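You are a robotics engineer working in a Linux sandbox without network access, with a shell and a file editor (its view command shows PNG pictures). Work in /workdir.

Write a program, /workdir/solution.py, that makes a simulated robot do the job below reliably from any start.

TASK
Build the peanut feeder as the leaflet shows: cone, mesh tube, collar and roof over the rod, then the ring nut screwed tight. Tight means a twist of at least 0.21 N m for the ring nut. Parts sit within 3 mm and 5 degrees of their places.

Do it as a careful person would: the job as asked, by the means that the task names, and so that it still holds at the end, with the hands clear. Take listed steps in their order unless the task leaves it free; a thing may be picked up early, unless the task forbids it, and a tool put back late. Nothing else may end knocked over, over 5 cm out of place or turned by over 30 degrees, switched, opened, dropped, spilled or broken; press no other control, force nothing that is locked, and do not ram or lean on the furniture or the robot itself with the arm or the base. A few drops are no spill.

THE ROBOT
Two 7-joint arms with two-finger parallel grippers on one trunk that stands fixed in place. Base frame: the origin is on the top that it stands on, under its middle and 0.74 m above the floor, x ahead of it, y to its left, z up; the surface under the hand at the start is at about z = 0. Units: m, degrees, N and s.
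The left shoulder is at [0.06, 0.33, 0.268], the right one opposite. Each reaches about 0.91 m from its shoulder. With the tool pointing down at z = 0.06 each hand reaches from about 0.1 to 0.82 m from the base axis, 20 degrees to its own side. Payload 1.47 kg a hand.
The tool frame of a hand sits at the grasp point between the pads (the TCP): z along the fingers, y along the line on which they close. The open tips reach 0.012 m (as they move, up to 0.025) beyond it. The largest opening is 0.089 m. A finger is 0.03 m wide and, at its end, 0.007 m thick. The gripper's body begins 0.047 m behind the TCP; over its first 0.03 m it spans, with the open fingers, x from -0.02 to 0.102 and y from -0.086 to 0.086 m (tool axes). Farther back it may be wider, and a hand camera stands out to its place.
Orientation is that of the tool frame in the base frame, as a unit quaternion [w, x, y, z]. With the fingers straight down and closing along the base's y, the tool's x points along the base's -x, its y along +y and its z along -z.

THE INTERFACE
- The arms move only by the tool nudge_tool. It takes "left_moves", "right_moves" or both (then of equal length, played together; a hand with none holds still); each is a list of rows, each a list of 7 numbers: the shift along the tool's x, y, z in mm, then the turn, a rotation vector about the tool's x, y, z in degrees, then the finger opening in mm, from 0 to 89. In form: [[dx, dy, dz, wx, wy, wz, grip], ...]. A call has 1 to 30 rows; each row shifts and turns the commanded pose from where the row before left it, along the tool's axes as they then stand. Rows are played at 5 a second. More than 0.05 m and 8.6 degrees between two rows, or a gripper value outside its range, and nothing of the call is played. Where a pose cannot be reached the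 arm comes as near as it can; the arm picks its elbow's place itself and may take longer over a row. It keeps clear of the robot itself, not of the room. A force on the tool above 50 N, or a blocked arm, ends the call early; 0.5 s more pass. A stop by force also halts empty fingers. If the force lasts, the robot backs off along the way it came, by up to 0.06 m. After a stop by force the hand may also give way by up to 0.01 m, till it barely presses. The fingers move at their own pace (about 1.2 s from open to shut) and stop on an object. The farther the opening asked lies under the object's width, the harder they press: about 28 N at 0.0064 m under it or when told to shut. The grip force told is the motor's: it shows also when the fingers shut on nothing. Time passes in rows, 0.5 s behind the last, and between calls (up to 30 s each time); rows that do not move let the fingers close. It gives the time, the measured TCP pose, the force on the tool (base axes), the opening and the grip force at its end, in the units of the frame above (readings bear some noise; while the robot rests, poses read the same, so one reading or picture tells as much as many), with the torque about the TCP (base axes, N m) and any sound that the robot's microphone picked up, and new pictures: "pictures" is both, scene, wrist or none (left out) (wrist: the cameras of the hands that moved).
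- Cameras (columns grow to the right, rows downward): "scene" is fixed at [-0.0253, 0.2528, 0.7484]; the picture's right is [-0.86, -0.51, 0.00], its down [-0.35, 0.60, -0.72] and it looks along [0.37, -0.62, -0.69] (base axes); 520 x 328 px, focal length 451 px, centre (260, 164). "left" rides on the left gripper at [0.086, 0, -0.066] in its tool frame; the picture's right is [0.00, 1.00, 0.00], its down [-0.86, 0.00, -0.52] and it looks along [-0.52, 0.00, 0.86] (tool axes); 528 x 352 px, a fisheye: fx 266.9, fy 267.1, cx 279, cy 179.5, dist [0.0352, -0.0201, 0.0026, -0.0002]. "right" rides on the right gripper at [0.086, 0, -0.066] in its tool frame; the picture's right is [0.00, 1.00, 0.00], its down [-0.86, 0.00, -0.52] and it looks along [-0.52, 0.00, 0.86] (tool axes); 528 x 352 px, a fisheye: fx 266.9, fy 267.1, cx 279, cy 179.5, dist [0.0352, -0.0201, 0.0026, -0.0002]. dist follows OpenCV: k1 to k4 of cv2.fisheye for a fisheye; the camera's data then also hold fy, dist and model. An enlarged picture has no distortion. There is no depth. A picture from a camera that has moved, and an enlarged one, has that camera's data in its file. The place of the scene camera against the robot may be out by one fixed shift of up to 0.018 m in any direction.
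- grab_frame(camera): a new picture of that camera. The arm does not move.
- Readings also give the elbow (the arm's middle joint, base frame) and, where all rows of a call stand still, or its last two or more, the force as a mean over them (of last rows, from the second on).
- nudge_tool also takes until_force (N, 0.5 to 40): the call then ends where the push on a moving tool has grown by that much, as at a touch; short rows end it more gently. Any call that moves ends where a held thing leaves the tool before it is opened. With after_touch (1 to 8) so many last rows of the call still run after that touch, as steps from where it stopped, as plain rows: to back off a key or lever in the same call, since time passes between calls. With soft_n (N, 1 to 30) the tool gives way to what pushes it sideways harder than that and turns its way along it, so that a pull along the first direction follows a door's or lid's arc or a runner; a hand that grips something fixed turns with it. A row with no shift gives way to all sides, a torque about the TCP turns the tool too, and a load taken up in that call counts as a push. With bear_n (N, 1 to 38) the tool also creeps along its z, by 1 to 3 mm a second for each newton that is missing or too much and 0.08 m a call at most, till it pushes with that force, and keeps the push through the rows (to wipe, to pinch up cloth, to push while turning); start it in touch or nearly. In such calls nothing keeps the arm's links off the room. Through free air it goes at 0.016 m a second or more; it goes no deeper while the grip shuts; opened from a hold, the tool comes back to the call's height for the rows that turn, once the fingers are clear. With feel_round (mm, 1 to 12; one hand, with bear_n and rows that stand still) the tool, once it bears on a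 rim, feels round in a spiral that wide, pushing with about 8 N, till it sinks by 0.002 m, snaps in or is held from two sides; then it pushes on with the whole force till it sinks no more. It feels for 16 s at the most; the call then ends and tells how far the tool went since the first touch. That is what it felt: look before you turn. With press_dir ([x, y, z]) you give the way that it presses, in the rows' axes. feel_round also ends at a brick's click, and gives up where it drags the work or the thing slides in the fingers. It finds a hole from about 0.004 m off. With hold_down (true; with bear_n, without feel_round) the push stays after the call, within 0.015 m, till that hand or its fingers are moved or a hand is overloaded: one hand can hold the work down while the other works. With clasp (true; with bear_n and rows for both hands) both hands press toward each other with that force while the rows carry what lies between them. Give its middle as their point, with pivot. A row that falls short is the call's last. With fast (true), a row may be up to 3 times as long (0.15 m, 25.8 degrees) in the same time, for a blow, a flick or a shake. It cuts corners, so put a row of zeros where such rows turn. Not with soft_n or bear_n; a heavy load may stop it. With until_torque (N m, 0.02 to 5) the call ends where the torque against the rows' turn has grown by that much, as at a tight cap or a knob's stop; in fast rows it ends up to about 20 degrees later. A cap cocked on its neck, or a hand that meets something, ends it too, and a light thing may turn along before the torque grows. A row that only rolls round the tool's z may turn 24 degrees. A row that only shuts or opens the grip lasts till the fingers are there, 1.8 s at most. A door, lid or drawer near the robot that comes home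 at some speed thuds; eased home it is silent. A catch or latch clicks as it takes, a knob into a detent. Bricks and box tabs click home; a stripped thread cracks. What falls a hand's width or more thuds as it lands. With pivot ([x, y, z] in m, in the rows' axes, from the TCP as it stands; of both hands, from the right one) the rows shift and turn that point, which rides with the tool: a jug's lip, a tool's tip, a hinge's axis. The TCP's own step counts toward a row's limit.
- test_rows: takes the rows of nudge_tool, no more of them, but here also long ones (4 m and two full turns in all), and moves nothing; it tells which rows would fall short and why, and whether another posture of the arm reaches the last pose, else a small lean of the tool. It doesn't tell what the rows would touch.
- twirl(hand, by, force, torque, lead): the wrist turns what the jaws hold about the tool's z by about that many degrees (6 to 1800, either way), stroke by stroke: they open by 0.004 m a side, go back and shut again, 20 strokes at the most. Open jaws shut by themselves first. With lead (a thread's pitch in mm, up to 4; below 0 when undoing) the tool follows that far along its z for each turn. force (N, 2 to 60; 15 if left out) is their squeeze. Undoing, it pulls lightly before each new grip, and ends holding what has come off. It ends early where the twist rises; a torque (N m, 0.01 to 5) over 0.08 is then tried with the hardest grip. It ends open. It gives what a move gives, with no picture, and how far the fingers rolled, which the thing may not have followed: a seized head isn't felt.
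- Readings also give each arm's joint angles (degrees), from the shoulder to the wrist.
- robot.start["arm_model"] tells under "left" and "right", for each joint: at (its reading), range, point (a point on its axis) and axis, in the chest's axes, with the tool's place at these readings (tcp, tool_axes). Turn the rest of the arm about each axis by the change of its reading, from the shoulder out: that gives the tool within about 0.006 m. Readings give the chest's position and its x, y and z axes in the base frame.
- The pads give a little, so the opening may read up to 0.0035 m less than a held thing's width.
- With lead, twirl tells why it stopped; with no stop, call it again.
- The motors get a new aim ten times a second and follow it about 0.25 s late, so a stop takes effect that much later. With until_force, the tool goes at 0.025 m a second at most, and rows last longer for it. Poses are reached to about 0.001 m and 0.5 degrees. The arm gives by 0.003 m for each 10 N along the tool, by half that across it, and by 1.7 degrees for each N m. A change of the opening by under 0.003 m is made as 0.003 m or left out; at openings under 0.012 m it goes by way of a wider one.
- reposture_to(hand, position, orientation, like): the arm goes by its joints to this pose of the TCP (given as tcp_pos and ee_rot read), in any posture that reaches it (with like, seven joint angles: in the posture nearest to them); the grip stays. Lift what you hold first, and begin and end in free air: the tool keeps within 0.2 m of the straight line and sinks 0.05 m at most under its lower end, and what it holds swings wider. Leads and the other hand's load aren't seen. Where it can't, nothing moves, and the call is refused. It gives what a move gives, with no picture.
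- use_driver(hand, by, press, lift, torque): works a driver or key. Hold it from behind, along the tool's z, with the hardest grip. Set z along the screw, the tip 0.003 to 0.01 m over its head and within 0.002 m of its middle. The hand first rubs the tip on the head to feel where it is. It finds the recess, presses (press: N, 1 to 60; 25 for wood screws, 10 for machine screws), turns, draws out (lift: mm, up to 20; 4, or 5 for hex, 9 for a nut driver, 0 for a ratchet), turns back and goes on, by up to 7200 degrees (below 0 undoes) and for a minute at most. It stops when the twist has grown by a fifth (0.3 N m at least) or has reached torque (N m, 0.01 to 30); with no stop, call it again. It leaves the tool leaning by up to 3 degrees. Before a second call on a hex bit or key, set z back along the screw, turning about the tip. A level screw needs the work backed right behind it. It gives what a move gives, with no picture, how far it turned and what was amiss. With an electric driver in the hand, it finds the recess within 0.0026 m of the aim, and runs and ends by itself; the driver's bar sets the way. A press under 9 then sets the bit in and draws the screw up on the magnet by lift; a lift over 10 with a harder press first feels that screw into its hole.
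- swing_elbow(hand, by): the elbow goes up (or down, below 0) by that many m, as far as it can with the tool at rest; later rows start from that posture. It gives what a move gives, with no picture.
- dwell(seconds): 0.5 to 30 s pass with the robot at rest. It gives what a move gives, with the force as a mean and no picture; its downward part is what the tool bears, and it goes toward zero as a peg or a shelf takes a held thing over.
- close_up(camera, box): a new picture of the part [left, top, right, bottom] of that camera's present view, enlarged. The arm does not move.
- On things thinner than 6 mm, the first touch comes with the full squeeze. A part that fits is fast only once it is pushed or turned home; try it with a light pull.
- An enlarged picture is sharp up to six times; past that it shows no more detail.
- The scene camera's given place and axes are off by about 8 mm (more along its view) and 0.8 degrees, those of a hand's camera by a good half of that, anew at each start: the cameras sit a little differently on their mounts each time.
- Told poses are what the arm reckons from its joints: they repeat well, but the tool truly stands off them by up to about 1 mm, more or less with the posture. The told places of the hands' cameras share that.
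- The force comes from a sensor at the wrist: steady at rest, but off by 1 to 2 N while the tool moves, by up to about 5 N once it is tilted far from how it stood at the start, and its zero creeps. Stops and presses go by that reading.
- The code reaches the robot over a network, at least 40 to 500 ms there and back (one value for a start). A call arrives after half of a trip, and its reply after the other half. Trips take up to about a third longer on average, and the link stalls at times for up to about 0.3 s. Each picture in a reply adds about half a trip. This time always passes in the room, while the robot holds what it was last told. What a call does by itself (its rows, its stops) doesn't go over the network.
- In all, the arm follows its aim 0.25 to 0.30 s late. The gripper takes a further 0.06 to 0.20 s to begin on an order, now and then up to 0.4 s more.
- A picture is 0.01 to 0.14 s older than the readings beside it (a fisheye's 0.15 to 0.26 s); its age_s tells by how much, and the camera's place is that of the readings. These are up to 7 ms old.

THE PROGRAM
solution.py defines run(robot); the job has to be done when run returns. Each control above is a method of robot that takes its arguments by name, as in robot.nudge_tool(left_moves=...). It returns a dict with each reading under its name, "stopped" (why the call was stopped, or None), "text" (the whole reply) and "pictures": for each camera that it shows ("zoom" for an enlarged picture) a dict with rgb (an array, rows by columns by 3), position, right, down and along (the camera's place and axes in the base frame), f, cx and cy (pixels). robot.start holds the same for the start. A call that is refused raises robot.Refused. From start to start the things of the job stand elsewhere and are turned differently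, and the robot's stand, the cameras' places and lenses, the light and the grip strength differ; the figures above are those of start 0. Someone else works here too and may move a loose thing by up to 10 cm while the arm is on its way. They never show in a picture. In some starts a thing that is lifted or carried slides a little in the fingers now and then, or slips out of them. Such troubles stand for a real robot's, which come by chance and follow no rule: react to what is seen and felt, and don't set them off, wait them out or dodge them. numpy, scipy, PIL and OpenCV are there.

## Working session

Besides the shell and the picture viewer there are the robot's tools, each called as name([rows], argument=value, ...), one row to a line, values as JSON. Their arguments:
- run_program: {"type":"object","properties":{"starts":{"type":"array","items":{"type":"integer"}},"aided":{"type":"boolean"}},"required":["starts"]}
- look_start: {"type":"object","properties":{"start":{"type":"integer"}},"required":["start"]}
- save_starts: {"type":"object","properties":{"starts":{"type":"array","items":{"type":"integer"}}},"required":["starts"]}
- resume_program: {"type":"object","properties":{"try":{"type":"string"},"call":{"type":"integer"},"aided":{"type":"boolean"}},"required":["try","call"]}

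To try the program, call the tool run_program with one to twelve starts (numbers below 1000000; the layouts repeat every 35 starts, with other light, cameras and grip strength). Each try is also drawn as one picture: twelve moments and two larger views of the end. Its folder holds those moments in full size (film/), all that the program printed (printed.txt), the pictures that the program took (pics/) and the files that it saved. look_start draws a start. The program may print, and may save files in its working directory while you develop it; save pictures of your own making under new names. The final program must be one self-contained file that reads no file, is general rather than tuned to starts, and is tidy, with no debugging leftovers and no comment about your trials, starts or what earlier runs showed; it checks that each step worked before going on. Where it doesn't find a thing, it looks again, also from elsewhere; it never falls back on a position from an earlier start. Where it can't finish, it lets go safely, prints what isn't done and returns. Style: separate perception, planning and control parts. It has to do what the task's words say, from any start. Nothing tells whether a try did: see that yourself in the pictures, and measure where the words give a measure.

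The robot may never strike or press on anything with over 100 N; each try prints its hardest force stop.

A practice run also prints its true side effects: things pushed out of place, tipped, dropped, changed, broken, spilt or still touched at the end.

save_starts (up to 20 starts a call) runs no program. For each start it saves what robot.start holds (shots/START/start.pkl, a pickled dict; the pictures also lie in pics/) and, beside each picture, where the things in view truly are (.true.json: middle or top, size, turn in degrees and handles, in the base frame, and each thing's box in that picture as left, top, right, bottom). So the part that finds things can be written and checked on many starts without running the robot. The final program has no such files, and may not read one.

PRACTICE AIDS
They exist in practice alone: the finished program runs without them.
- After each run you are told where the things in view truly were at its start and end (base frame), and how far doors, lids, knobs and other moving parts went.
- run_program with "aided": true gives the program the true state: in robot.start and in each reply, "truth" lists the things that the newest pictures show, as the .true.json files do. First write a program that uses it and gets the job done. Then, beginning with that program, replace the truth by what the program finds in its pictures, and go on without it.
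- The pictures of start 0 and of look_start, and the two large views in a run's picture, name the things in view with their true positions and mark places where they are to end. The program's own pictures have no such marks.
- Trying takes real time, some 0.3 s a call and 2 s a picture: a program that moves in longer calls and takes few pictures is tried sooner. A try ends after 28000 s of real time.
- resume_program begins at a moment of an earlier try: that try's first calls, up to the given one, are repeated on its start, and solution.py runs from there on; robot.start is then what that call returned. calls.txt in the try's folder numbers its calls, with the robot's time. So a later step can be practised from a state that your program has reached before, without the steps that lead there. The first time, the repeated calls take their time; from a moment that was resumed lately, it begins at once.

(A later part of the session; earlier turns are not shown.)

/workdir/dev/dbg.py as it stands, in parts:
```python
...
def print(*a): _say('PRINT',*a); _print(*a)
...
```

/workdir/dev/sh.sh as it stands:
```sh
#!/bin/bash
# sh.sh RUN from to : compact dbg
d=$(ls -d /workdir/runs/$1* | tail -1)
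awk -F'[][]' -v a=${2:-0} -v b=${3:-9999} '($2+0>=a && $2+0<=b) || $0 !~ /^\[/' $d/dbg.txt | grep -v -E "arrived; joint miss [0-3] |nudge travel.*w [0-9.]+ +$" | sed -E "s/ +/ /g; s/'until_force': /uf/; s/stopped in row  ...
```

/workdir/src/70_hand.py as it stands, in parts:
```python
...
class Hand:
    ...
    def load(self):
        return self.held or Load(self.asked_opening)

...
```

```bash
cd /workdir && dev/sh.sh 020 58 215
```

```text
[58] pick<add 1 t 125.6 p [382.0,-124.5,109.5] F [1.6,-0.3,0.1] Tz -0.08 w 75.6 
[59] set_fingers<pick<add 1 t 127.6 p [382.2,-124.5,109.6] F [1.6,-0.3,0.3] Tz -0.08 w 55.2 
[60] rise<pick<add 10 t 130.3 p [381.6,-124.5,284.6] F [1.8,-0.1,0.1] Tz -0.09 w 55.2 
[60] route to [275.0,-152.0,295.0,-15.0,21.0] cost 0.4 min 0.4 slack 66 cpu 24
[63] fit confirm dish [183.2,-129.7,-0.2] match 0.95 view 0.66 err [0.3,0.2,-0.2] tilt 0.1/0
[63] route to [190.0,-132.0,284.0,-15.0,21.0] cost 0.0 min 0.0 slack 18 cpu 25
[65] go<thread<add 1 t 140.9 p [190.2,-132.2,288.2] F [0.4,0.2,-1.2] Tz 0.02 w 54.8 
[66] fit measure_over_rod mesh tube [184.0,-130.1,173.3] match 0.64 view 0.76 err [-2.0,0.5,4.3] tilt 1.2/2
[66] fit measure_over_rod mesh tube [183.5,-129.9,172.7] match 0.68 view 0.76 err [-2.1,0.6,3.7] tilt 1.5/2
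[66] fit measure_over_rod dish [183.5,-129.8,-0.3] match 0.82 view 0.57 err [0.6,0.3,-0.3] tilt 0.1/0
[67] go<thread<add 1 t 142.6 p [187.2,-130.7,279.4] F [0.5,-0.2,-0.9] Tz 0.0 w 54.8 
[68] thread<add 1 t 143.4 p [187.4,-130.6,277.6] F [0.4,-0.1,-1.0] Tz 0.0 w 54.8 
[69] lower<thread<add 11 {uf7} t 146.3 p [187.7,-130.7,261.8] F [0.7,0.0,-1.0] Tz 0.02 w 54.8 
[70] lower<thread<add 27 {uf7} t 152.4 p [186.3,-130.6,127.7] F [-0.2,0.4,-1.0] Tz 0.03 w 54.8 
[71] lower<thread<add 9 {uf7} t 154.2 p [187.4,-130.9,124.1] F [-0.3,0.1,-0.1] Tz 0.0 w 54.8 STOP6 the force on the tool changed by as much as was asked; the commanded po
[71] PRINT Trying again to put on the mesh tube: the mesh tube did not come to rest on its seat (+4.8 mm).
[72] rise<travel<view 9 t 157.1 p [187.0,-131.3,289.6] F [0.2,-0.2,-1.1] Tz 0.0 w 54.8 
[72] route to [268.0,-150.0,297.0,-15.0,19.0] cost 0.4 min 0.4 slack 19 cpu 27
[75] fit confirm dish [214.2,-167.5,-0.0] match 0.04 view 0.76 err [30.2,-37.6,-0.0] tilt 0.0/0
[76] fit confirm dish [185.0,-130.2,-0.4] match 0.96 view 0.64 err [1.1,-0.2,-0.4] tilt 0.0/0
[76] route to [189.0,-132.0,290.0,-15.0,19.0] cost 0.0 min 0.0 slack 19 cpu 29
[78] go<thread<add 1 t 165.3 p [188.9,-131.2,293.4] F [0.4,-0.3,-0.9] Tz -0.01 w 54.8 
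[79] fit measure_over_rod mesh tube [185.0,-129.8,177.6] match 0.78 view 0.77 err [-1.7,1.2,3.5] tilt 0.3/1
[79] fit measure_over_rod mesh tube [184.8,-129.7,177.4] match 0.77 view 0.77 err [-1.9,1.3,3.4] tilt 0.3/1
[79] fit measure_over_rod dish [185.4,-130.0,-0.4] match 0.84 view 0.58 err [1.4,0.0,-0.4] tilt 0.0/0
[80] go<thread<add 1 t 167.0 p [188.7,-131.3,279.3] F [0.3,-0.1,-1.1] Tz 0.01 w 54.8 
[81] thread<add 1 t 167.9 p [188.4,-131.5,279.0] F [0.5,-0.2,-1.1] Tz 0.0 w 54.8 
[82] lower<thread<add 12 {uf7} t 171.0 p [189.2,-131.8,261.2] F [0.4,-0.2,-0.6] Tz 0.0 w 54.8 
[83] lower<thread<add 27 {uf7} t 177.0 p [189.4,-132.4,138.3] F [0.1,-0.5,0.4] Tz -0.01 w 54.8 STOP27 the force on the tool changed by as much as was asked; the commanded
[83] PRINT Trying again to put on the mesh tube: the mesh tube did not come to rest on its seat (+18.8 mm).
[84] rise<travel<view 8 t 179.7 p [189.3,-133.5,290.2] F [0.3,-0.2,-1.0] Tz -0.01 w 54.8 
[84] route to [268.0,-150.0,297.0,-15.0,19.0] cost 0.4 min 0.4 slack 19 cpu 31
[87] fit confirm dish [214.3,-166.7,0.0] match 0.04 view 0.75 err [30.3,-36.7,0.0] tilt 0.0/0
[88] fit confirm dish [185.0,-130.3,-0.3] match 0.95 view 0.64 err [1.0,-0.3,-0.3] tilt 0.0/0
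[88] route to [189.0,-131.0,290.0,0.0,19.0] cost 0.0 min 0.0 slack 19 cpu 33
[90] go<thread<add 1 t 187.6 p [189.2,-131.3,294.4] F [0.6,-0.5,-0.9] Tz -0.02 w 54.8 
[91] fit measure_over_rod mesh tube [184.7,-130.8,174.0] match 0.68 view 0.78 err [-2.8,0.1,-1.0] tilt 0.6/0
[91] fit measure_over_rod mesh tube [184.6,-131.0,174.0] match 0.68 view 0.78 err [-2.9,-0.1,-1.0] tilt 0.5/0
[91] fit measure_over_rod dish [185.1,-130.2,-0.5] match 0.90 view 0.57 err [1.2,-0.1,-0.5] tilt 0.1/0
[92] go<thread<add 1 t 189.2 p [188.6,-130.2,284.0] F [0.7,-0.5,-0.6] Tz -0.01 w 54.8 
[93] thread<add 1 t 190.0 p [188.6,-130.4,282.5] F [0.6,-0.4,-0.7] Tz 0.0 w 54.8 
[94] lower<thread<add 12 {uf7} t 193.1 p [188.9,-130.1,266.6] F [0.5,0.0,-0.6] Tz 0.0 w 54.8 
[95] lower<thread<add 27 {uf7} t 199.3 p [190.0,-128.8,138.2] F [0.1,-0.4,0.4] Tz -0.01 w 54.8 STOP27 the force on the tool changed by as much as was asked; the commanded
[95] PRINT Trying again to put on the mesh tube: the mesh tube did not come to rest on its seat (+14.2 mm).
[96] rise<travel<view 8 t 202.0 p [189.7,-129.7,295.0] F [0.8,-0.2,-1.0] Tz -0.02 w 54.8 
[96] route to [266.0,-149.0,298.0,-15.0,18.0] cost 0.4 min 0.4 slack 20 cpu 35
[99] fit confirm dish [216.3,-168.4,0.0] match 0.05 view 0.76 err [32.4,-38.4,0.0] tilt 0.0/0
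[100] fit confirm dish [184.8,-130.4,-0.3] match 0.97 view 0.64 err [0.8,-0.5,-0.3] tilt 0.0/0
[100] route to [188.0,-132.0,295.0,-15.0,18.0] cost 0.0 min 0.0 slack 19 cpu 36
[102] go<thread<add 1 t 209.9 p [188.2,-132.0,298.2] F [0.0,-0.3,-0.8] Tz -0.03 w 54.8 
[103] fit measure_over_rod mesh tube [183.5,-130.5,177.9] match 0.70 view 0.79 err [-2.0,0.9,-1.2] tilt 1.7/0
[103] fit measure_over_rod mesh tube [183.6,-130.4,177.9] match 0.69 view 0.79 err [-1.8,1.0,-1.1] tilt 1.8/0
[103] fit measure_over_rod dish [183.6,-131.1,-0.3] match 0.84 view 0.58 err [-0.3,-0.7,-0.3] tilt 0.3/0
[104] go<thread<add 1 t 211.6 p [185.0,-130.6,284.3] F [0.1,-0.3,-0.8] Tz -0.01 w 54.8 
[105] thread<add 1 t 212.5 p [185.2,-130.7,283.2] F [0.1,-0.4,-0.7] Tz 0.0 w 54.8 
[106] lower<thread<add 12 {uf7} t 215.5 p [185.0,-131.3,265.8] F [0.2,-0.5,-0.6] Tz -0.01 w 54.8 
[107] lower<thread<add 27 {uf7} t 221.8 p [184.4,-130.8,137.5] F [0.0,-0.5,-0.2] Tz -0.02 w 54.8 STOP27 the force on the tool changed by as much as was asked; the command
[107] PRINT Trying again to put on the mesh tube: the mesh tube did not come to rest on its seat (+13.4 mm).
[108] rise<travel<view 8 t 224.4 p [184.5,-131.1,294.2] F [0.1,-0.3,-1.0] Tz -0.01 w 54.8 
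[108] route to [257.0,-129.0,301.0,-0.0,16.0] cost 0.4 min 0.4 slack 19 cpu 38
[111] fit confirm dish [221.6,-134.7,-0.0] match 0.02 view 0.74 err [37.6,-4.7,-0.0] tilt 0.0/0
[112] fit confirm dish [184.9,-130.3,-0.4] match 0.95 view 0.65 err [1.0,-0.2,-0.4] tilt 0.1/0
[112] route to [186.0,-131.0,295.0,0.0,16.0] cost 0.0 min 0.0 slack 19 cpu 40
[114] go<thread<add 1 t 232.5 p [185.7,-130.3,298.4] F [0.5,-0.5,-0.8] Tz -0.02 w 54.8 
[115] fit measure_over_rod mesh tube [187.1,-130.3,175.0] match 0.78 view 0.80 err [-2.3,-0.2,-1.1] tilt 2.4/0
[115] fit measure_over_rod mesh tube [186.7,-130.3,174.7] match 0.75 view 0.80 err [-2.8,-0.1,-1.3] tilt 2.6/0
[115] fit measure_over_rod dish [185.4,-130.0,-0.4] match 0.92 view 0.52 err [1.5,0.1,-0.4] tilt 0.1/0
[116] go<thread<add 1 t 234.2 p [190.3,-130.0,287.2] F [0.4,-0.7,-0.7] Tz -0.03 w 54.8 
[117] thread<add 1 t 235.1 p [190.4,-129.9,286.1] F [0.4,-0.5,-0.8] Tz -0.03 w 54.8 
[118] lower<thread<add 12 {uf7} t 238.1 p [190.1,-129.8,269.8] F [0.6,-0.5,-0.8] Tz -0.02 w 54.8 
[119] lower<thread<add 27 {uf7} t 244.3 p [190.6,-129.3,134.3] F [-0.6,-1.0,-1.1] Tz -0.01 w 54.8 
[120] lower<thread<add 8 {uf7} t 246.7 p [190.7,-129.4,127.9] F [-0.2,-0.2,-0.2] Tz 0.0 w 54.8 STOP8 the force on the tool changed by as much as was asked; the commanded 
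[121] set_fingers<release<thread 1 t 248.0 p [190.7,-129.4,127.8] F [0.2,-0.5,-0.4] Tz -0.01 w 71.2 
[122] rise<travel<view 4 t 249.6 p [190.7,-129.5,190.5] F [0.2,-0.5,-0.5] Tz -0.02 w 71.2 
[122] route to [139.0,-128.0,257.0,0.0,-5.0] cost 0.0 min 0.0 slack 57 cpu 41
[124] fit measure_on_feeder dish [186.1,-129.7,-0.3] match 0.99 view 0.94 err [0.2,0.3,-0.3] tilt 0.1/0
[124] fit measure_on_feeder mesh tube [185.0,-129.8,1.8] match 0.92 view 1.00 err [-0.4,-0.5,-2.2] tilt 0.7/0
[124] route to [277.0,-501.0,196.0,-30.0,10.0] cost 0.0 min 0.0 slack 46 cpu 44
[127] go<pick<add 4 {uf10} t 265.1 p [260.6,-491.3,88.1] F [-0.2,-0.7,-0.6] Tz -0.01 w 38.4 
[128] fit confirm collar [249.7,-485.2,0.7] match 0.70 view 1.00 err [-0.3,-0.2,0.7] tilt 0.0/0
[129] go<pick<add 1 t 266.4 p [256.7,-489.8,70.0] F [-0.4,-0.3,-0.2] Tz -0.01 w 38.4 
[130] go<pick<add 7 {uf8} t 268.5 p [252.9,-486.6,39.3] F [-0.3,-0.5,0.0] Tz -0.01 w 38.4 
[131] pick<add 1 t 269.4 p [253.1,-486.5,40.2] F [-0.3,-0.2,-0.2] Tz 0.0 w 38.4 
[132] set_fingers<pick<add 1 t 271.0 p [253.0,-486.5,40.0] F [-0.4,-0.2,-0.3] Tz 0.0 w 18.1 
[133] rise<pick<add 10 t 273.8 p [251.4,-487.1,210.9] F [-0.2,-0.7,-0.6] Tz -0.01 w 18.1 
[133] route to [209.0,-133.0,260.0,-15.0,10.0] cost 0.0 min 0.0 slack 58 cpu 46
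[136] fit confirm dish [186.4,-129.3,-0.2] match 0.96 view 0.78 err [0.5,0.7,-0.2] tilt 0.1/0
[136] route to [190.0,-130.0,211.0,-15.0,10.0] cost 0.0 min 0.0 slack 26 cpu 47
[138] go<thread<add 1 t 284.3 p [190.3,-130.4,217.1] F [-0.2,-0.5,-0.7] Tz 0.0 w 18.1 
[139] fit measure_over_rod collar [186.1,-129.3,177.0] match 0.53 view 0.65 err [-0.9,-0.4,-0.0] tilt 0.5/0
[139] fit measure_over_rod collar [185.9,-129.2,176.9] match 0.52 view 0.65 err [-0.8,-0.2,-0.1] tilt 1.6/0
[139] fit measure_over_rod dish [186.0,-129.5,-0.0] match 0.99 view 0.23 err [0.1,0.4,-0.0] tilt 0.0/0
[140] go<thread<add 1 t 285.9 p [189.6,-130.1,204.4] F [-0.3,-0.5,-0.4] Tz -0.01 w 18.1 
[141] thread<add 1 t 286.8 p [188.9,-130.7,203.6] F [-0.4,-0.5,-0.5] Tz -0.01 w 18.1 
[142] lower<thread<add 12 {uf7} t 289.9 p [188.7,-130.8,186.3] F [-1.0,0.3,-0.2] Tz -0.01 w 18.1 
[143] lower<thread<add 7 {uf7} t 292.0 p [189.9,-130.4,154.5] F [-0.2,-0.4,-0.3] Tz 0.0 w 18.1 
[144] lower<thread<add 9 {uf7} t 294.4 p [190.5,-130.2,146.3] F [-0.8,-0.3,0.5] Tz 0.01 w 18.1 STOP9 the force on the tool changed by as much as was asked; the commanded 
[145] set_fingers<release<thread 1 t 295.7 p [190.5,-130.2,146.2] F [-0.3,-0.4,-0.2] Tz 0.0 w 34.0 
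[146] rise<travel<view 3 t 297.2 p [190.1,-131.2,195.8] F [-0.2,-0.6,-0.3] Tz -0.01 w 34.0 
[146] route to [142.0,-116.0,257.0,-15.0,-5.0] cost 0.0 min 0.0 slack 37 cpu 48
[148] fit measure_on_feeder dish [187.6,-129.2,0.2] match 0.98 view 0.93 err [0.6,0.8,0.2] tilt 0.0/0
[148] fit measure_on_feeder collar [188.1,-129.2,107.0] match 0.39 view 1.00 err [0.1,0.8,1.0] tilt 0.3/0
[148] route to [409.0,-483.0,195.0,30.0,10.0] cost 0.4 min 0.4 slack 66 cpu 51
[151] go<pick<add 4 {uf10} t 312.4 p [393.2,-491.3,96.7] F [0.2,-0.6,0.0] Tz -0.01 w 44.1 
[152] fit confirm roof [381.5,-497.9,-0.0] match 0.83 view 1.00 err [0.5,0.1,-0.0] tilt 0.1/0
[153] go<pick<add 1 t 313.6 p [389.6,-493.9,77.0] F [0.3,-0.5,0.0] Tz 0.0 w 44.1 
[154] go<pick<add 6 {uf8} t 315.5 p [385.2,-495.1,47.8] F [0.5,-0.5,0.2] Tz -0.01 w 44.1 
[155] pick<add 1 t 316.4 p [385.7,-495.3,47.6] F [0.3,-0.5,0.1] Tz 0.0 w 44.1 
[156] set_fingers<pick<add 1 t 317.9 p [385.7,-495.3,47.7] F [0.4,-0.5,0.1] Tz -0.01 w 23.9 
[157] rise<pick<add 10 t 320.0 p [385.9,-495.7,177.2] F [0.0,-0.6,0.2] Tz -0.01 w 0.0 STOP8 the held thing left the tool; the commanded pose is now the measured one 
[157] PRINT Trying again to put on the roof: the roof slipped out of the fingers.
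[158] rise<travel<view 3 t 321.4 p [385.6,-495.7,197.0] F [0.2,-0.7,-0.3] Tz -0.02 w 14.1 
[158] route to [300.0,-453.0,294.0,-28.0,-15.0] cost 0.0 min 0.0 slack 66 cpu 51
[161] fit confirm roof [385.7,-497.9,0.0] match 0.94 view 1.00 err [0.7,0.1,0.0] tilt 0.0/0
[161] route to [415.0,-506.0,195.0,-15.0,10.0] cost 0.4 min 0.4 slack 48 cpu 53
[164] go<pick<add 4 {uf10} t 335.1 p [396.9,-501.5,96.9] F [-0.2,-0.2,-0.3] Tz 0.02 w 44.1 
[165] fit confirm roof [385.1,-497.3,0.0] match 0.84 view 1.00 err [0.0,0.7,0.0] tilt 0.1/0
[166] go<pick<add 1 t 336.4 p [394.9,-499.6,77.4] F [-0.3,-0.2,-0.5] Tz 0.01 w 44.1 
[167] go<pick<add 7 {uf8} t 338.5 p [389.5,-498.2,46.9] F [-0.4,-0.3,-0.4] Tz 0.0 w 44.1 
[168] pick<add 1 t 339.6 p [389.4,-497.9,47.3] F [-0.3,-0.3,-0.5] Tz 0.0 w 44.1 
[169] set_fingers<pick<add 1 t 341.2 p [389.4,-498.3,47.4] F [-0.5,-0.3,0.1] Tz 0.0 w 23.5 
[170] rise<pick<add 10 t 344.0 p [388.0,-498.1,220.3] F [-0.5,-0.2,-1.0] Tz -0.01 w 23.5 
[170] route to [207.0,-138.0,312.0,-30.0,10.0] cost 0.0 min 0.0 slack 55 cpu 55
[173] fit confirm dish [187.9,-129.3,0.0] match 0.97 view 0.77 err [0.8,0.6,0.0] tilt 0.0/0
[173] route to [192.0,-132.0,220.0,-30.0,10.0] cost 0.0 min 0.0 slack 50 cpu 57
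[175] go<thread<add 1 t 355.5 p [191.8,-131.0,225.0] F [-0.6,-0.1,-1.3] Tz 0.0 w 23.5 
[176] fit measure_over_rod roof [188.2,-128.5,177.5] match 0.76 view 0.75 err [0.1,0.5,-0.5] tilt 0.2/0
[176] fit measure_over_rod roof [188.3,-128.4,177.5] match 0.76 view 0.74 err [0.2,0.6,-0.5] tilt 0.1/0
[176] fit measure_over_rod dish [187.9,-129.1,-0.2] match 0.91 view 0.68 err [0.9,0.8,-0.2] tilt 0.0/0
[177] go<thread<add 1 t 357.2 p [191.4,-132.2,211.5] F [-0.4,0.0,-1.0] Tz 0.0 w 23.5 
[178] thread<add 1 t 358.1 p [191.0,-132.2,210.1] F [-0.7,-0.3,-0.7] Tz -0.01 w 23.5 
[179] lower<thread<add 12 {uf7} t 361.1 p [192.0,-131.6,193.2] F [-0.5,-0.2,-1.1] Tz -0.01 w 23.5 
[180] lower<thread<add 5 {uf7} t 362.8 p [191.2,-132.6,168.8] F [-0.7,0.7,-1.5] Tz -0.02 w 23.5 
[181] lower<thread<add 8 {uf7} t 365.2 p [191.8,-131.9,161.2] F [-0.9,-0.5,0.2] Tz -0.01 w 23.5 STOP8 the force on the tool changed by as much as was asked; the commanded
[182] set_fingers<release<thread 1 t 366.5 p [191.8,-131.9,161.2] F [-0.5,-0.3,-0.2] Tz 0.0 w 39.9 
[183] rise<travel<view 2 t 367.7 p [191.7,-131.9,195.8] F [-0.8,-0.2,0.0] Tz -0.01 w 39.9 
[183] route to [149.0,-104.0,308.0,-30.0,-5.0] cost 0.0 min 0.0 slack 42 cpu 58
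[185] fit measure_on_feeder dish [187.8,-129.4,-0.2] match 0.95 view 0.24 err [0.8,0.6,-0.2] tilt 0.1/0
[185] fit measure_on_feeder roof [188.3,-129.4,113.9] match 0.95 view 1.00 err [0.3,0.6,-0.1] tilt 0.0/0
[185] route to [414.0,-415.0,196.0,-27.0,15.0] cost 0.0 min 0.0 slack 66 cpu 64
[188] go<pick<add 5 {uf10} t 386.9 p [386.1,-399.6,76.8] F [-0.6,-0.5,-0.4] Tz -0.02 w 42.8 
[189] fit confirm ring nut [356.7,-385.9,11.8] match 0.48 view 1.00 err [1.2,-1.2,-0.1] tilt 104.4/104 yaw 60/63.0
[190] go<pick<add 1 t 388.1 p [381.2,-400.4,57.3] F [-0.8,-0.2,-0.6] Tz -0.02 w 42.8 
[191] go<feel_table<pick 6 {uf8} t 390.0 p [374.5,-396.4,31.7] F [-0.4,-0.5,-0.3] Tz -0.02 w 42.8 
[192] feel_table<pick<add 9 {uf3} t 392.3 p [375.1,-396.2,27.1] F [-0.8,-0.3,0.2] Tz -0.02 w 42.8 STOP9 the force on the tool changed by as much as was asked; the command
[193] pick<add 1 t 393.2 p [373.6,-395.8,27.6] F [-0.6,-0.4,-0.4] Tz -0.02 w 42.8 
[194] set_fingers<pick<add 1 t 394.6 p [373.8,-395.8,27.9] F [-0.3,-0.5,0.3] Tz -0.02 w 30.0 
[195] rise<pick<add 11 t 397.6 p [374.0,-396.3,209.0] F [-0.4,-0.6,-0.7] Tz -0.03 w 30.0 
[195] route to [168.0,-116.0,315.0,-30.0,0.0] cost 0.0 min 0.0 slack 66 cpu 65
[198] fit confirm dish [187.9,-129.6,-0.0] match 0.95 view 1.00 err [1.2,0.2,-0.0] tilt 0.3/0
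[198] route to [208.0,-135.0,233.0,165.0,-90.0] cost 0.0 min 0.0 slack 34 cpu 67
[200] arrived; joint miss 4 [ 125. -48. -105. 132. 19. 100. -127.]
[201] go<thread<add 2 t 417.0 p [208.9,-135.6,193.0] F [1.4,0.8,-4.3] Tz 0.16 w 30.0 
[202] fit measure_over_rod ring nut [189.2,-129.2,176.4] match 0.99 view 0.85 err [1.0,-0.0,-0.1] tilt 2.5/2 yaw -104/-104.0
[202] fit measure_over_rod ring nut [189.3,-129.1,176.3] match 0.99 view 0.85 err [1.1,0.1,-0.2] tilt 2.5/2 yaw -104/-104.0
[202] fit measure_over_rod dish [187.8,-129.3,0.1] match 0.00 view 0.00 err [1.0,0.6,0.1] tilt 0.2/0
[203] go<thread<add 1 t 418.8 p [207.7,-135.6,180.6] F [1.5,1.2,-4.6] Tz 0.22 w 30.0 
[204] thread<add 1 t 419.7 p [208.2,-136.3,180.3] F [1.3,0.9,-4.3] Tz 0.18 w 30.0 
[205] lower<thread<add 10 {uf4} t 422.1 p [208.0,-135.2,171.5] F [1.6,2.2,-4.4] Tz 0.15 w 30.0 STOP9 the force on the tool changed by as much as was asked; the commanded 
[206] set_fingers<release<thread 1 t 423.4 p [207.9,-135.7,171.3] F [1.2,0.9,-4.2] Tz 0.18 w 45.6 
[207] rise<travel<view 4 t 425.0 p [207.6,-136.1,232.9] F [1.3,1.0,-4.4] Tz 0.19 w 45.6 
[207] route to [167.0,-126.0,316.0,165.0,10.0] cost 0.0 min 0.0 slack 41 cpu 69
[209] fit measure_on_feeder dish [187.6,-129.3,0.2] match 0.95 view 0.97 err [1.0,0.7,0.2] tilt 0.3/0
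[210] fit measure_on_feeder ring nut [187.5,-128.9,154.7] match 0.99 view 1.00 err [0.5,1.1,0.2] tilt 0.1/0 yaw 76/-104.0
[210] route to [189.0,-129.0,253.0,45.0,0.0] cost 0.0 min 0.0 slack 50 cpu 70
[212] go<screw 9 t 439.1 p [187.7,-130.0,232.5] F [-0.5,-0.1,0.3] Tz 0.0 w 39.7 
[213] go<screw 4 {uf8} t 441.4 p [187.5,-128.5,193.5] F [-0.6,0.1,0.0] Tz 0.01 w 39.7 
[214] set_fingers<screw 1 t 442.9 p [187.5,-128.8,193.5] F [-1.0,-1.5,0.3] Tz 0.01 w 30.0 
[215] roll<screw 3 {'bear_n': 5,'until_torque': 0.08} t 444.2 p [187.4,-128.1,193.3] F [-2.2,-2.1,4.7] Tz 0.04 w 30.0 
```

```bash
cd /workdir && python3 dev/vf.py 020 c57,66,91,124,128,139,148,176,189,202,210; dev/sh.sh 020 54 58
```

```text
[54] go<pick<add 2 {uf10} t 121.5 p [386.9,-104.2,157.5] F [1.6,-0.1,0.3] Tz -0.07 w 75.6 
[55] fit confirm mesh tube [380.7,-130.7,-0.7] match 0.64 view 1.00 err [0.6,-1.0,-0.7] tilt 0.3/0
[56] go<pick<add 1 t 122.8 p [385.1,-114.5,137.4] F [1.7,-0.2,0.4] Tz -0.08 w 75.6 
[57] go<pick<add 6 {uf8} t 124.7 p [383.2,-124.1,108.5] F [1.6,-0.3,0.2] Tz -0.08 w 75.6 
[58] pick<add 1 t 125.6 p [382.0,-124.5,109.5] F [1.6,-0.3,0.1] Tz -0.08 w 75.6 
```

View /workdir/dev/a.png

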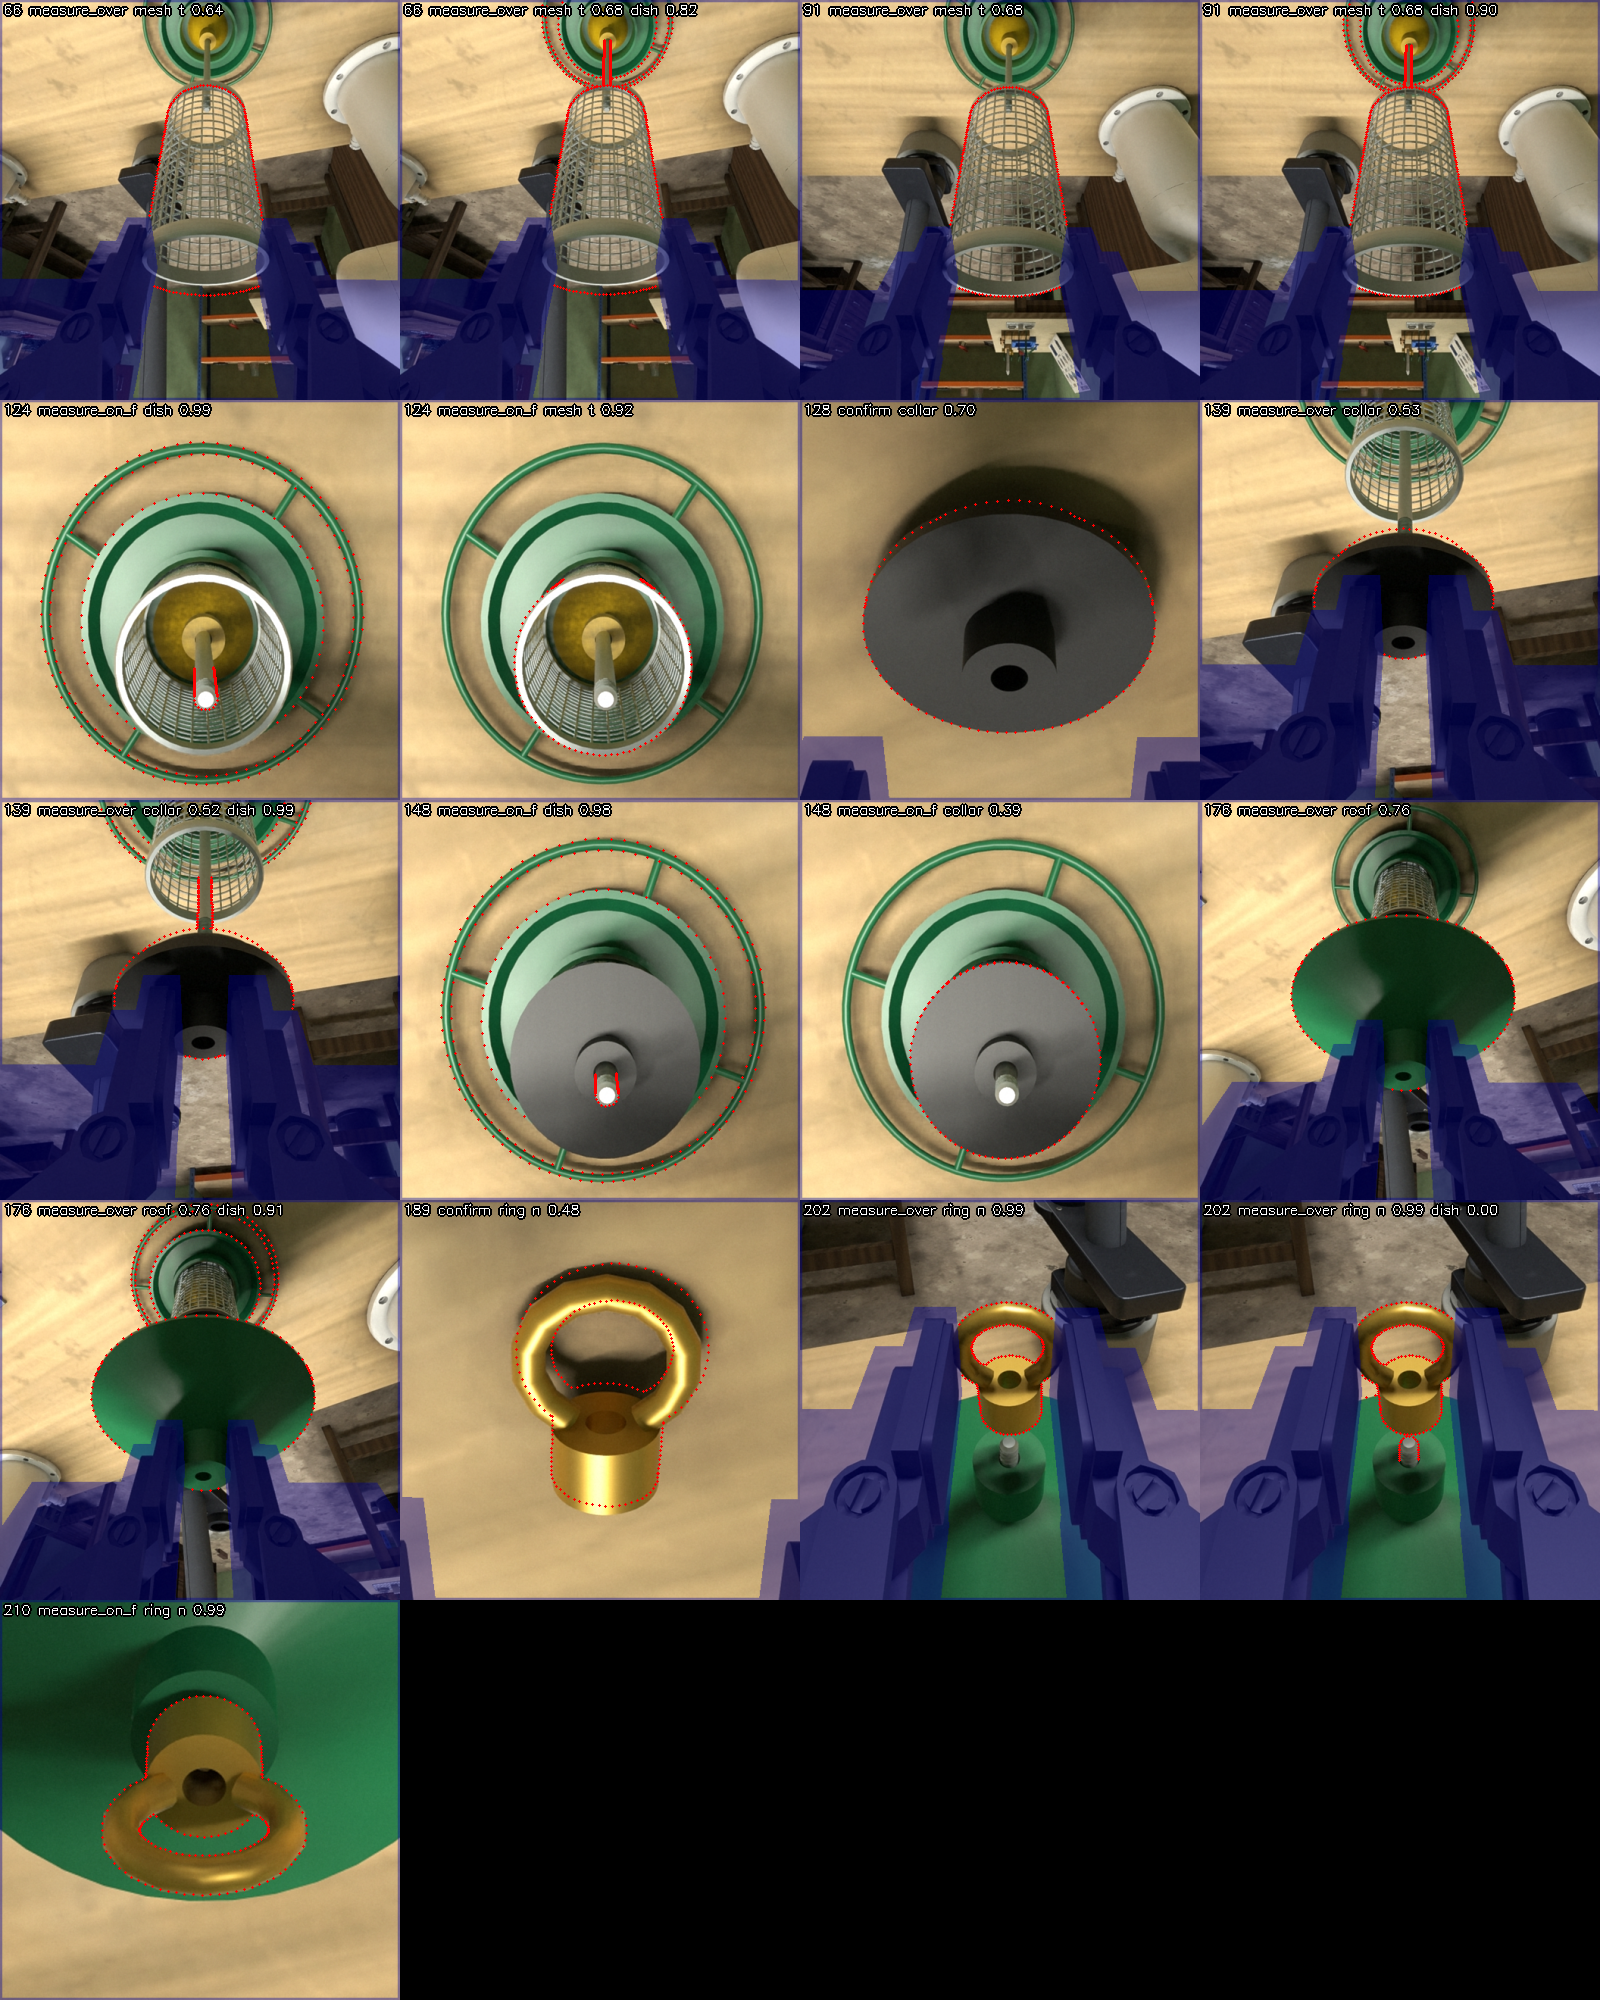

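```bash
cd /workdir && python3 - <<'E'
import pickle,cv2,numpy as np,os
L=pickle.load(open('runs/020_start0/log.pkl','rb'))
ims=[]
for i,box in ((55,None),(91,(.3,.15,.75,.8)),(139,(.2,.25,.8,.7)),(128,(.1,.15,.95,.9))):
    im=L[i][2]['pictures']['zoom']['rgb']; h,w=im.shape[:2]; print(i,im.shape,L[i][1],L[i][2]['pictures']['zoom']['f'])
    if box: im=im[int(box[1]*h):int(box[3]*h),int(box[0]*w):int(box[2]*w)]
    if i>100: im=(255*(im/255.)**0.5).astype(np.uint8)
    k=800/max(im.shape[:2]); im=cv2.resize(im,None,fx=k,fy=k,interpolation=cv2.INTER_CUBIC); t=np.zeros((800,800,3),np.uint8); t[:im.shape[0],:im.shape[1]]=im[:800,:800]; ims.append(t)
os.remove('dev/a.png'); cv2.imwrite('dev/a.png',np.vstack([np.hstack(ims[:2]),np.hstack(ims[2:])])[...,::-1])
print(L[91][2]['truth'])
E
```

```text
55 (528, 528, 3) {'camera': 'right', 'box': [176, 53, 378, 255]} 617.9
91 (528, 528, 3) {'camera': 'right', 'box': [114, 27, 431, 344]} 338.9
139 (528, 528, 3) {'camera': 'right', 'box': [160, 102, 391, 333]} 510.4
128 (528, 528, 3) {'camera': 'right', 'box': [213, 109, 336, 232]} 1103.0
[{'name': 'feeder dish', 'centre': [0.184, -0.13, 0.079], 'size': [0.145, 0.145, 0.158], 'yaw': 11.0, 'tilt': 0, 'foot_top_z': [0.0, 0.158]}, {'name': 'feeder cone', 'centre': [0.184, -0.131, 0.021], 'size': [0.046, 0.046, 0.033], 'yaw': -172.0, 'tilt': 0, 'foot_top_z': [0.004, 0.037]}, {'name': 'mesh tube', 'centre': [0.188, -0.131, 0.23], 'size': [0.056, 0.056, 0.11], 'yaw': 56.0, 'tilt': 0, 'foot_top_z': [0.175, 0.285]}, {'name': 'tube collar', 'centre': [0.25, -0.485, 0.012], 'size': [0.058, 0.058, 0.024], 'yaw': 93.0, 'tilt': 0, 'foot_top_z': [0.0, 0.024]}, {'name': 'feeder roof', 'centre': [0.381, -0.498, 0.018], 'size': [0.112, 0.112, 0.036], 'yaw': -177.0, 'tilt': 0, 'foot_top_z': [0.0, 0.036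]}, {'name': 'ring nut', 'centre': [0.372, -0.394, 0.007], 'size': [0.032, 0.018, 0.04], 'yaw': 63.0, 'tilt': 104, 'foot_top_z': [-0.007, 0.02]}, {'name': 'bending pin', 'centre': [0.315, 0.458, 0.028], 'size': [0.015, 0.015, 0.048], 'yaw': -90.0, 'tilt': 0, 'foot_top_z': [0.004, 0.052]}, {'name': 'brass roller', 'centre': [0.385, 0.486, 0.028], 'size': [0.031, 0.031, 0.048], 'yaw': -90.0, 'tilt': 0, 'foot_top_z': [0.004, 0.052]}, {'name': 'bending pin', 'centre': [0.315, 0.508, 0.028], 'size': [0.015, 0.015, 0.048], 'yaw': -90.0, 'tilt': 0, 'foot_top_z': [0.004, 0.052]}, {'name': 'brass roller', 'centre': [0.45, 0.486, 0.028], 'size': [0.031, 0.031, 0.048], 'yaw': -90.0, 'tilt': 0, 'foot_top_z': [0.004, 0.052]}, {'name': 'bending jig leaflet', 'centre': [0.639, 0.35, 0.133], 'size': [0.42, 0.193, 0.265], 'yaw': -90.0, 'tilt': 0, 'foot_top_z': [0.0, 0.265]}, {'name': 'wire guide', 'centre': [0.36, 0.605, 0.025], 'size': [0.044, 0.02, 0.042], 'yaw': -90.0, 'tilt': 0, 'foot_top_z': [0.004, 0.046]}, {'name': 'stop block', 'centre': [0.3, 0.605, 0.025], 'size': [0.044, 0.02, 0.042], 'yaw': -90.0, 'tilt': 0, 'foot_top_z': [0.004, 0.046]}, {'name': 'bow former', 'centre': [0.435, 0.61, 0.028], 'size': [0.053, 0.065, 0.048], 'yaw': -90.0, 'tilt': 0, 'foot_top_z': [0.004, 0.052]}]
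```

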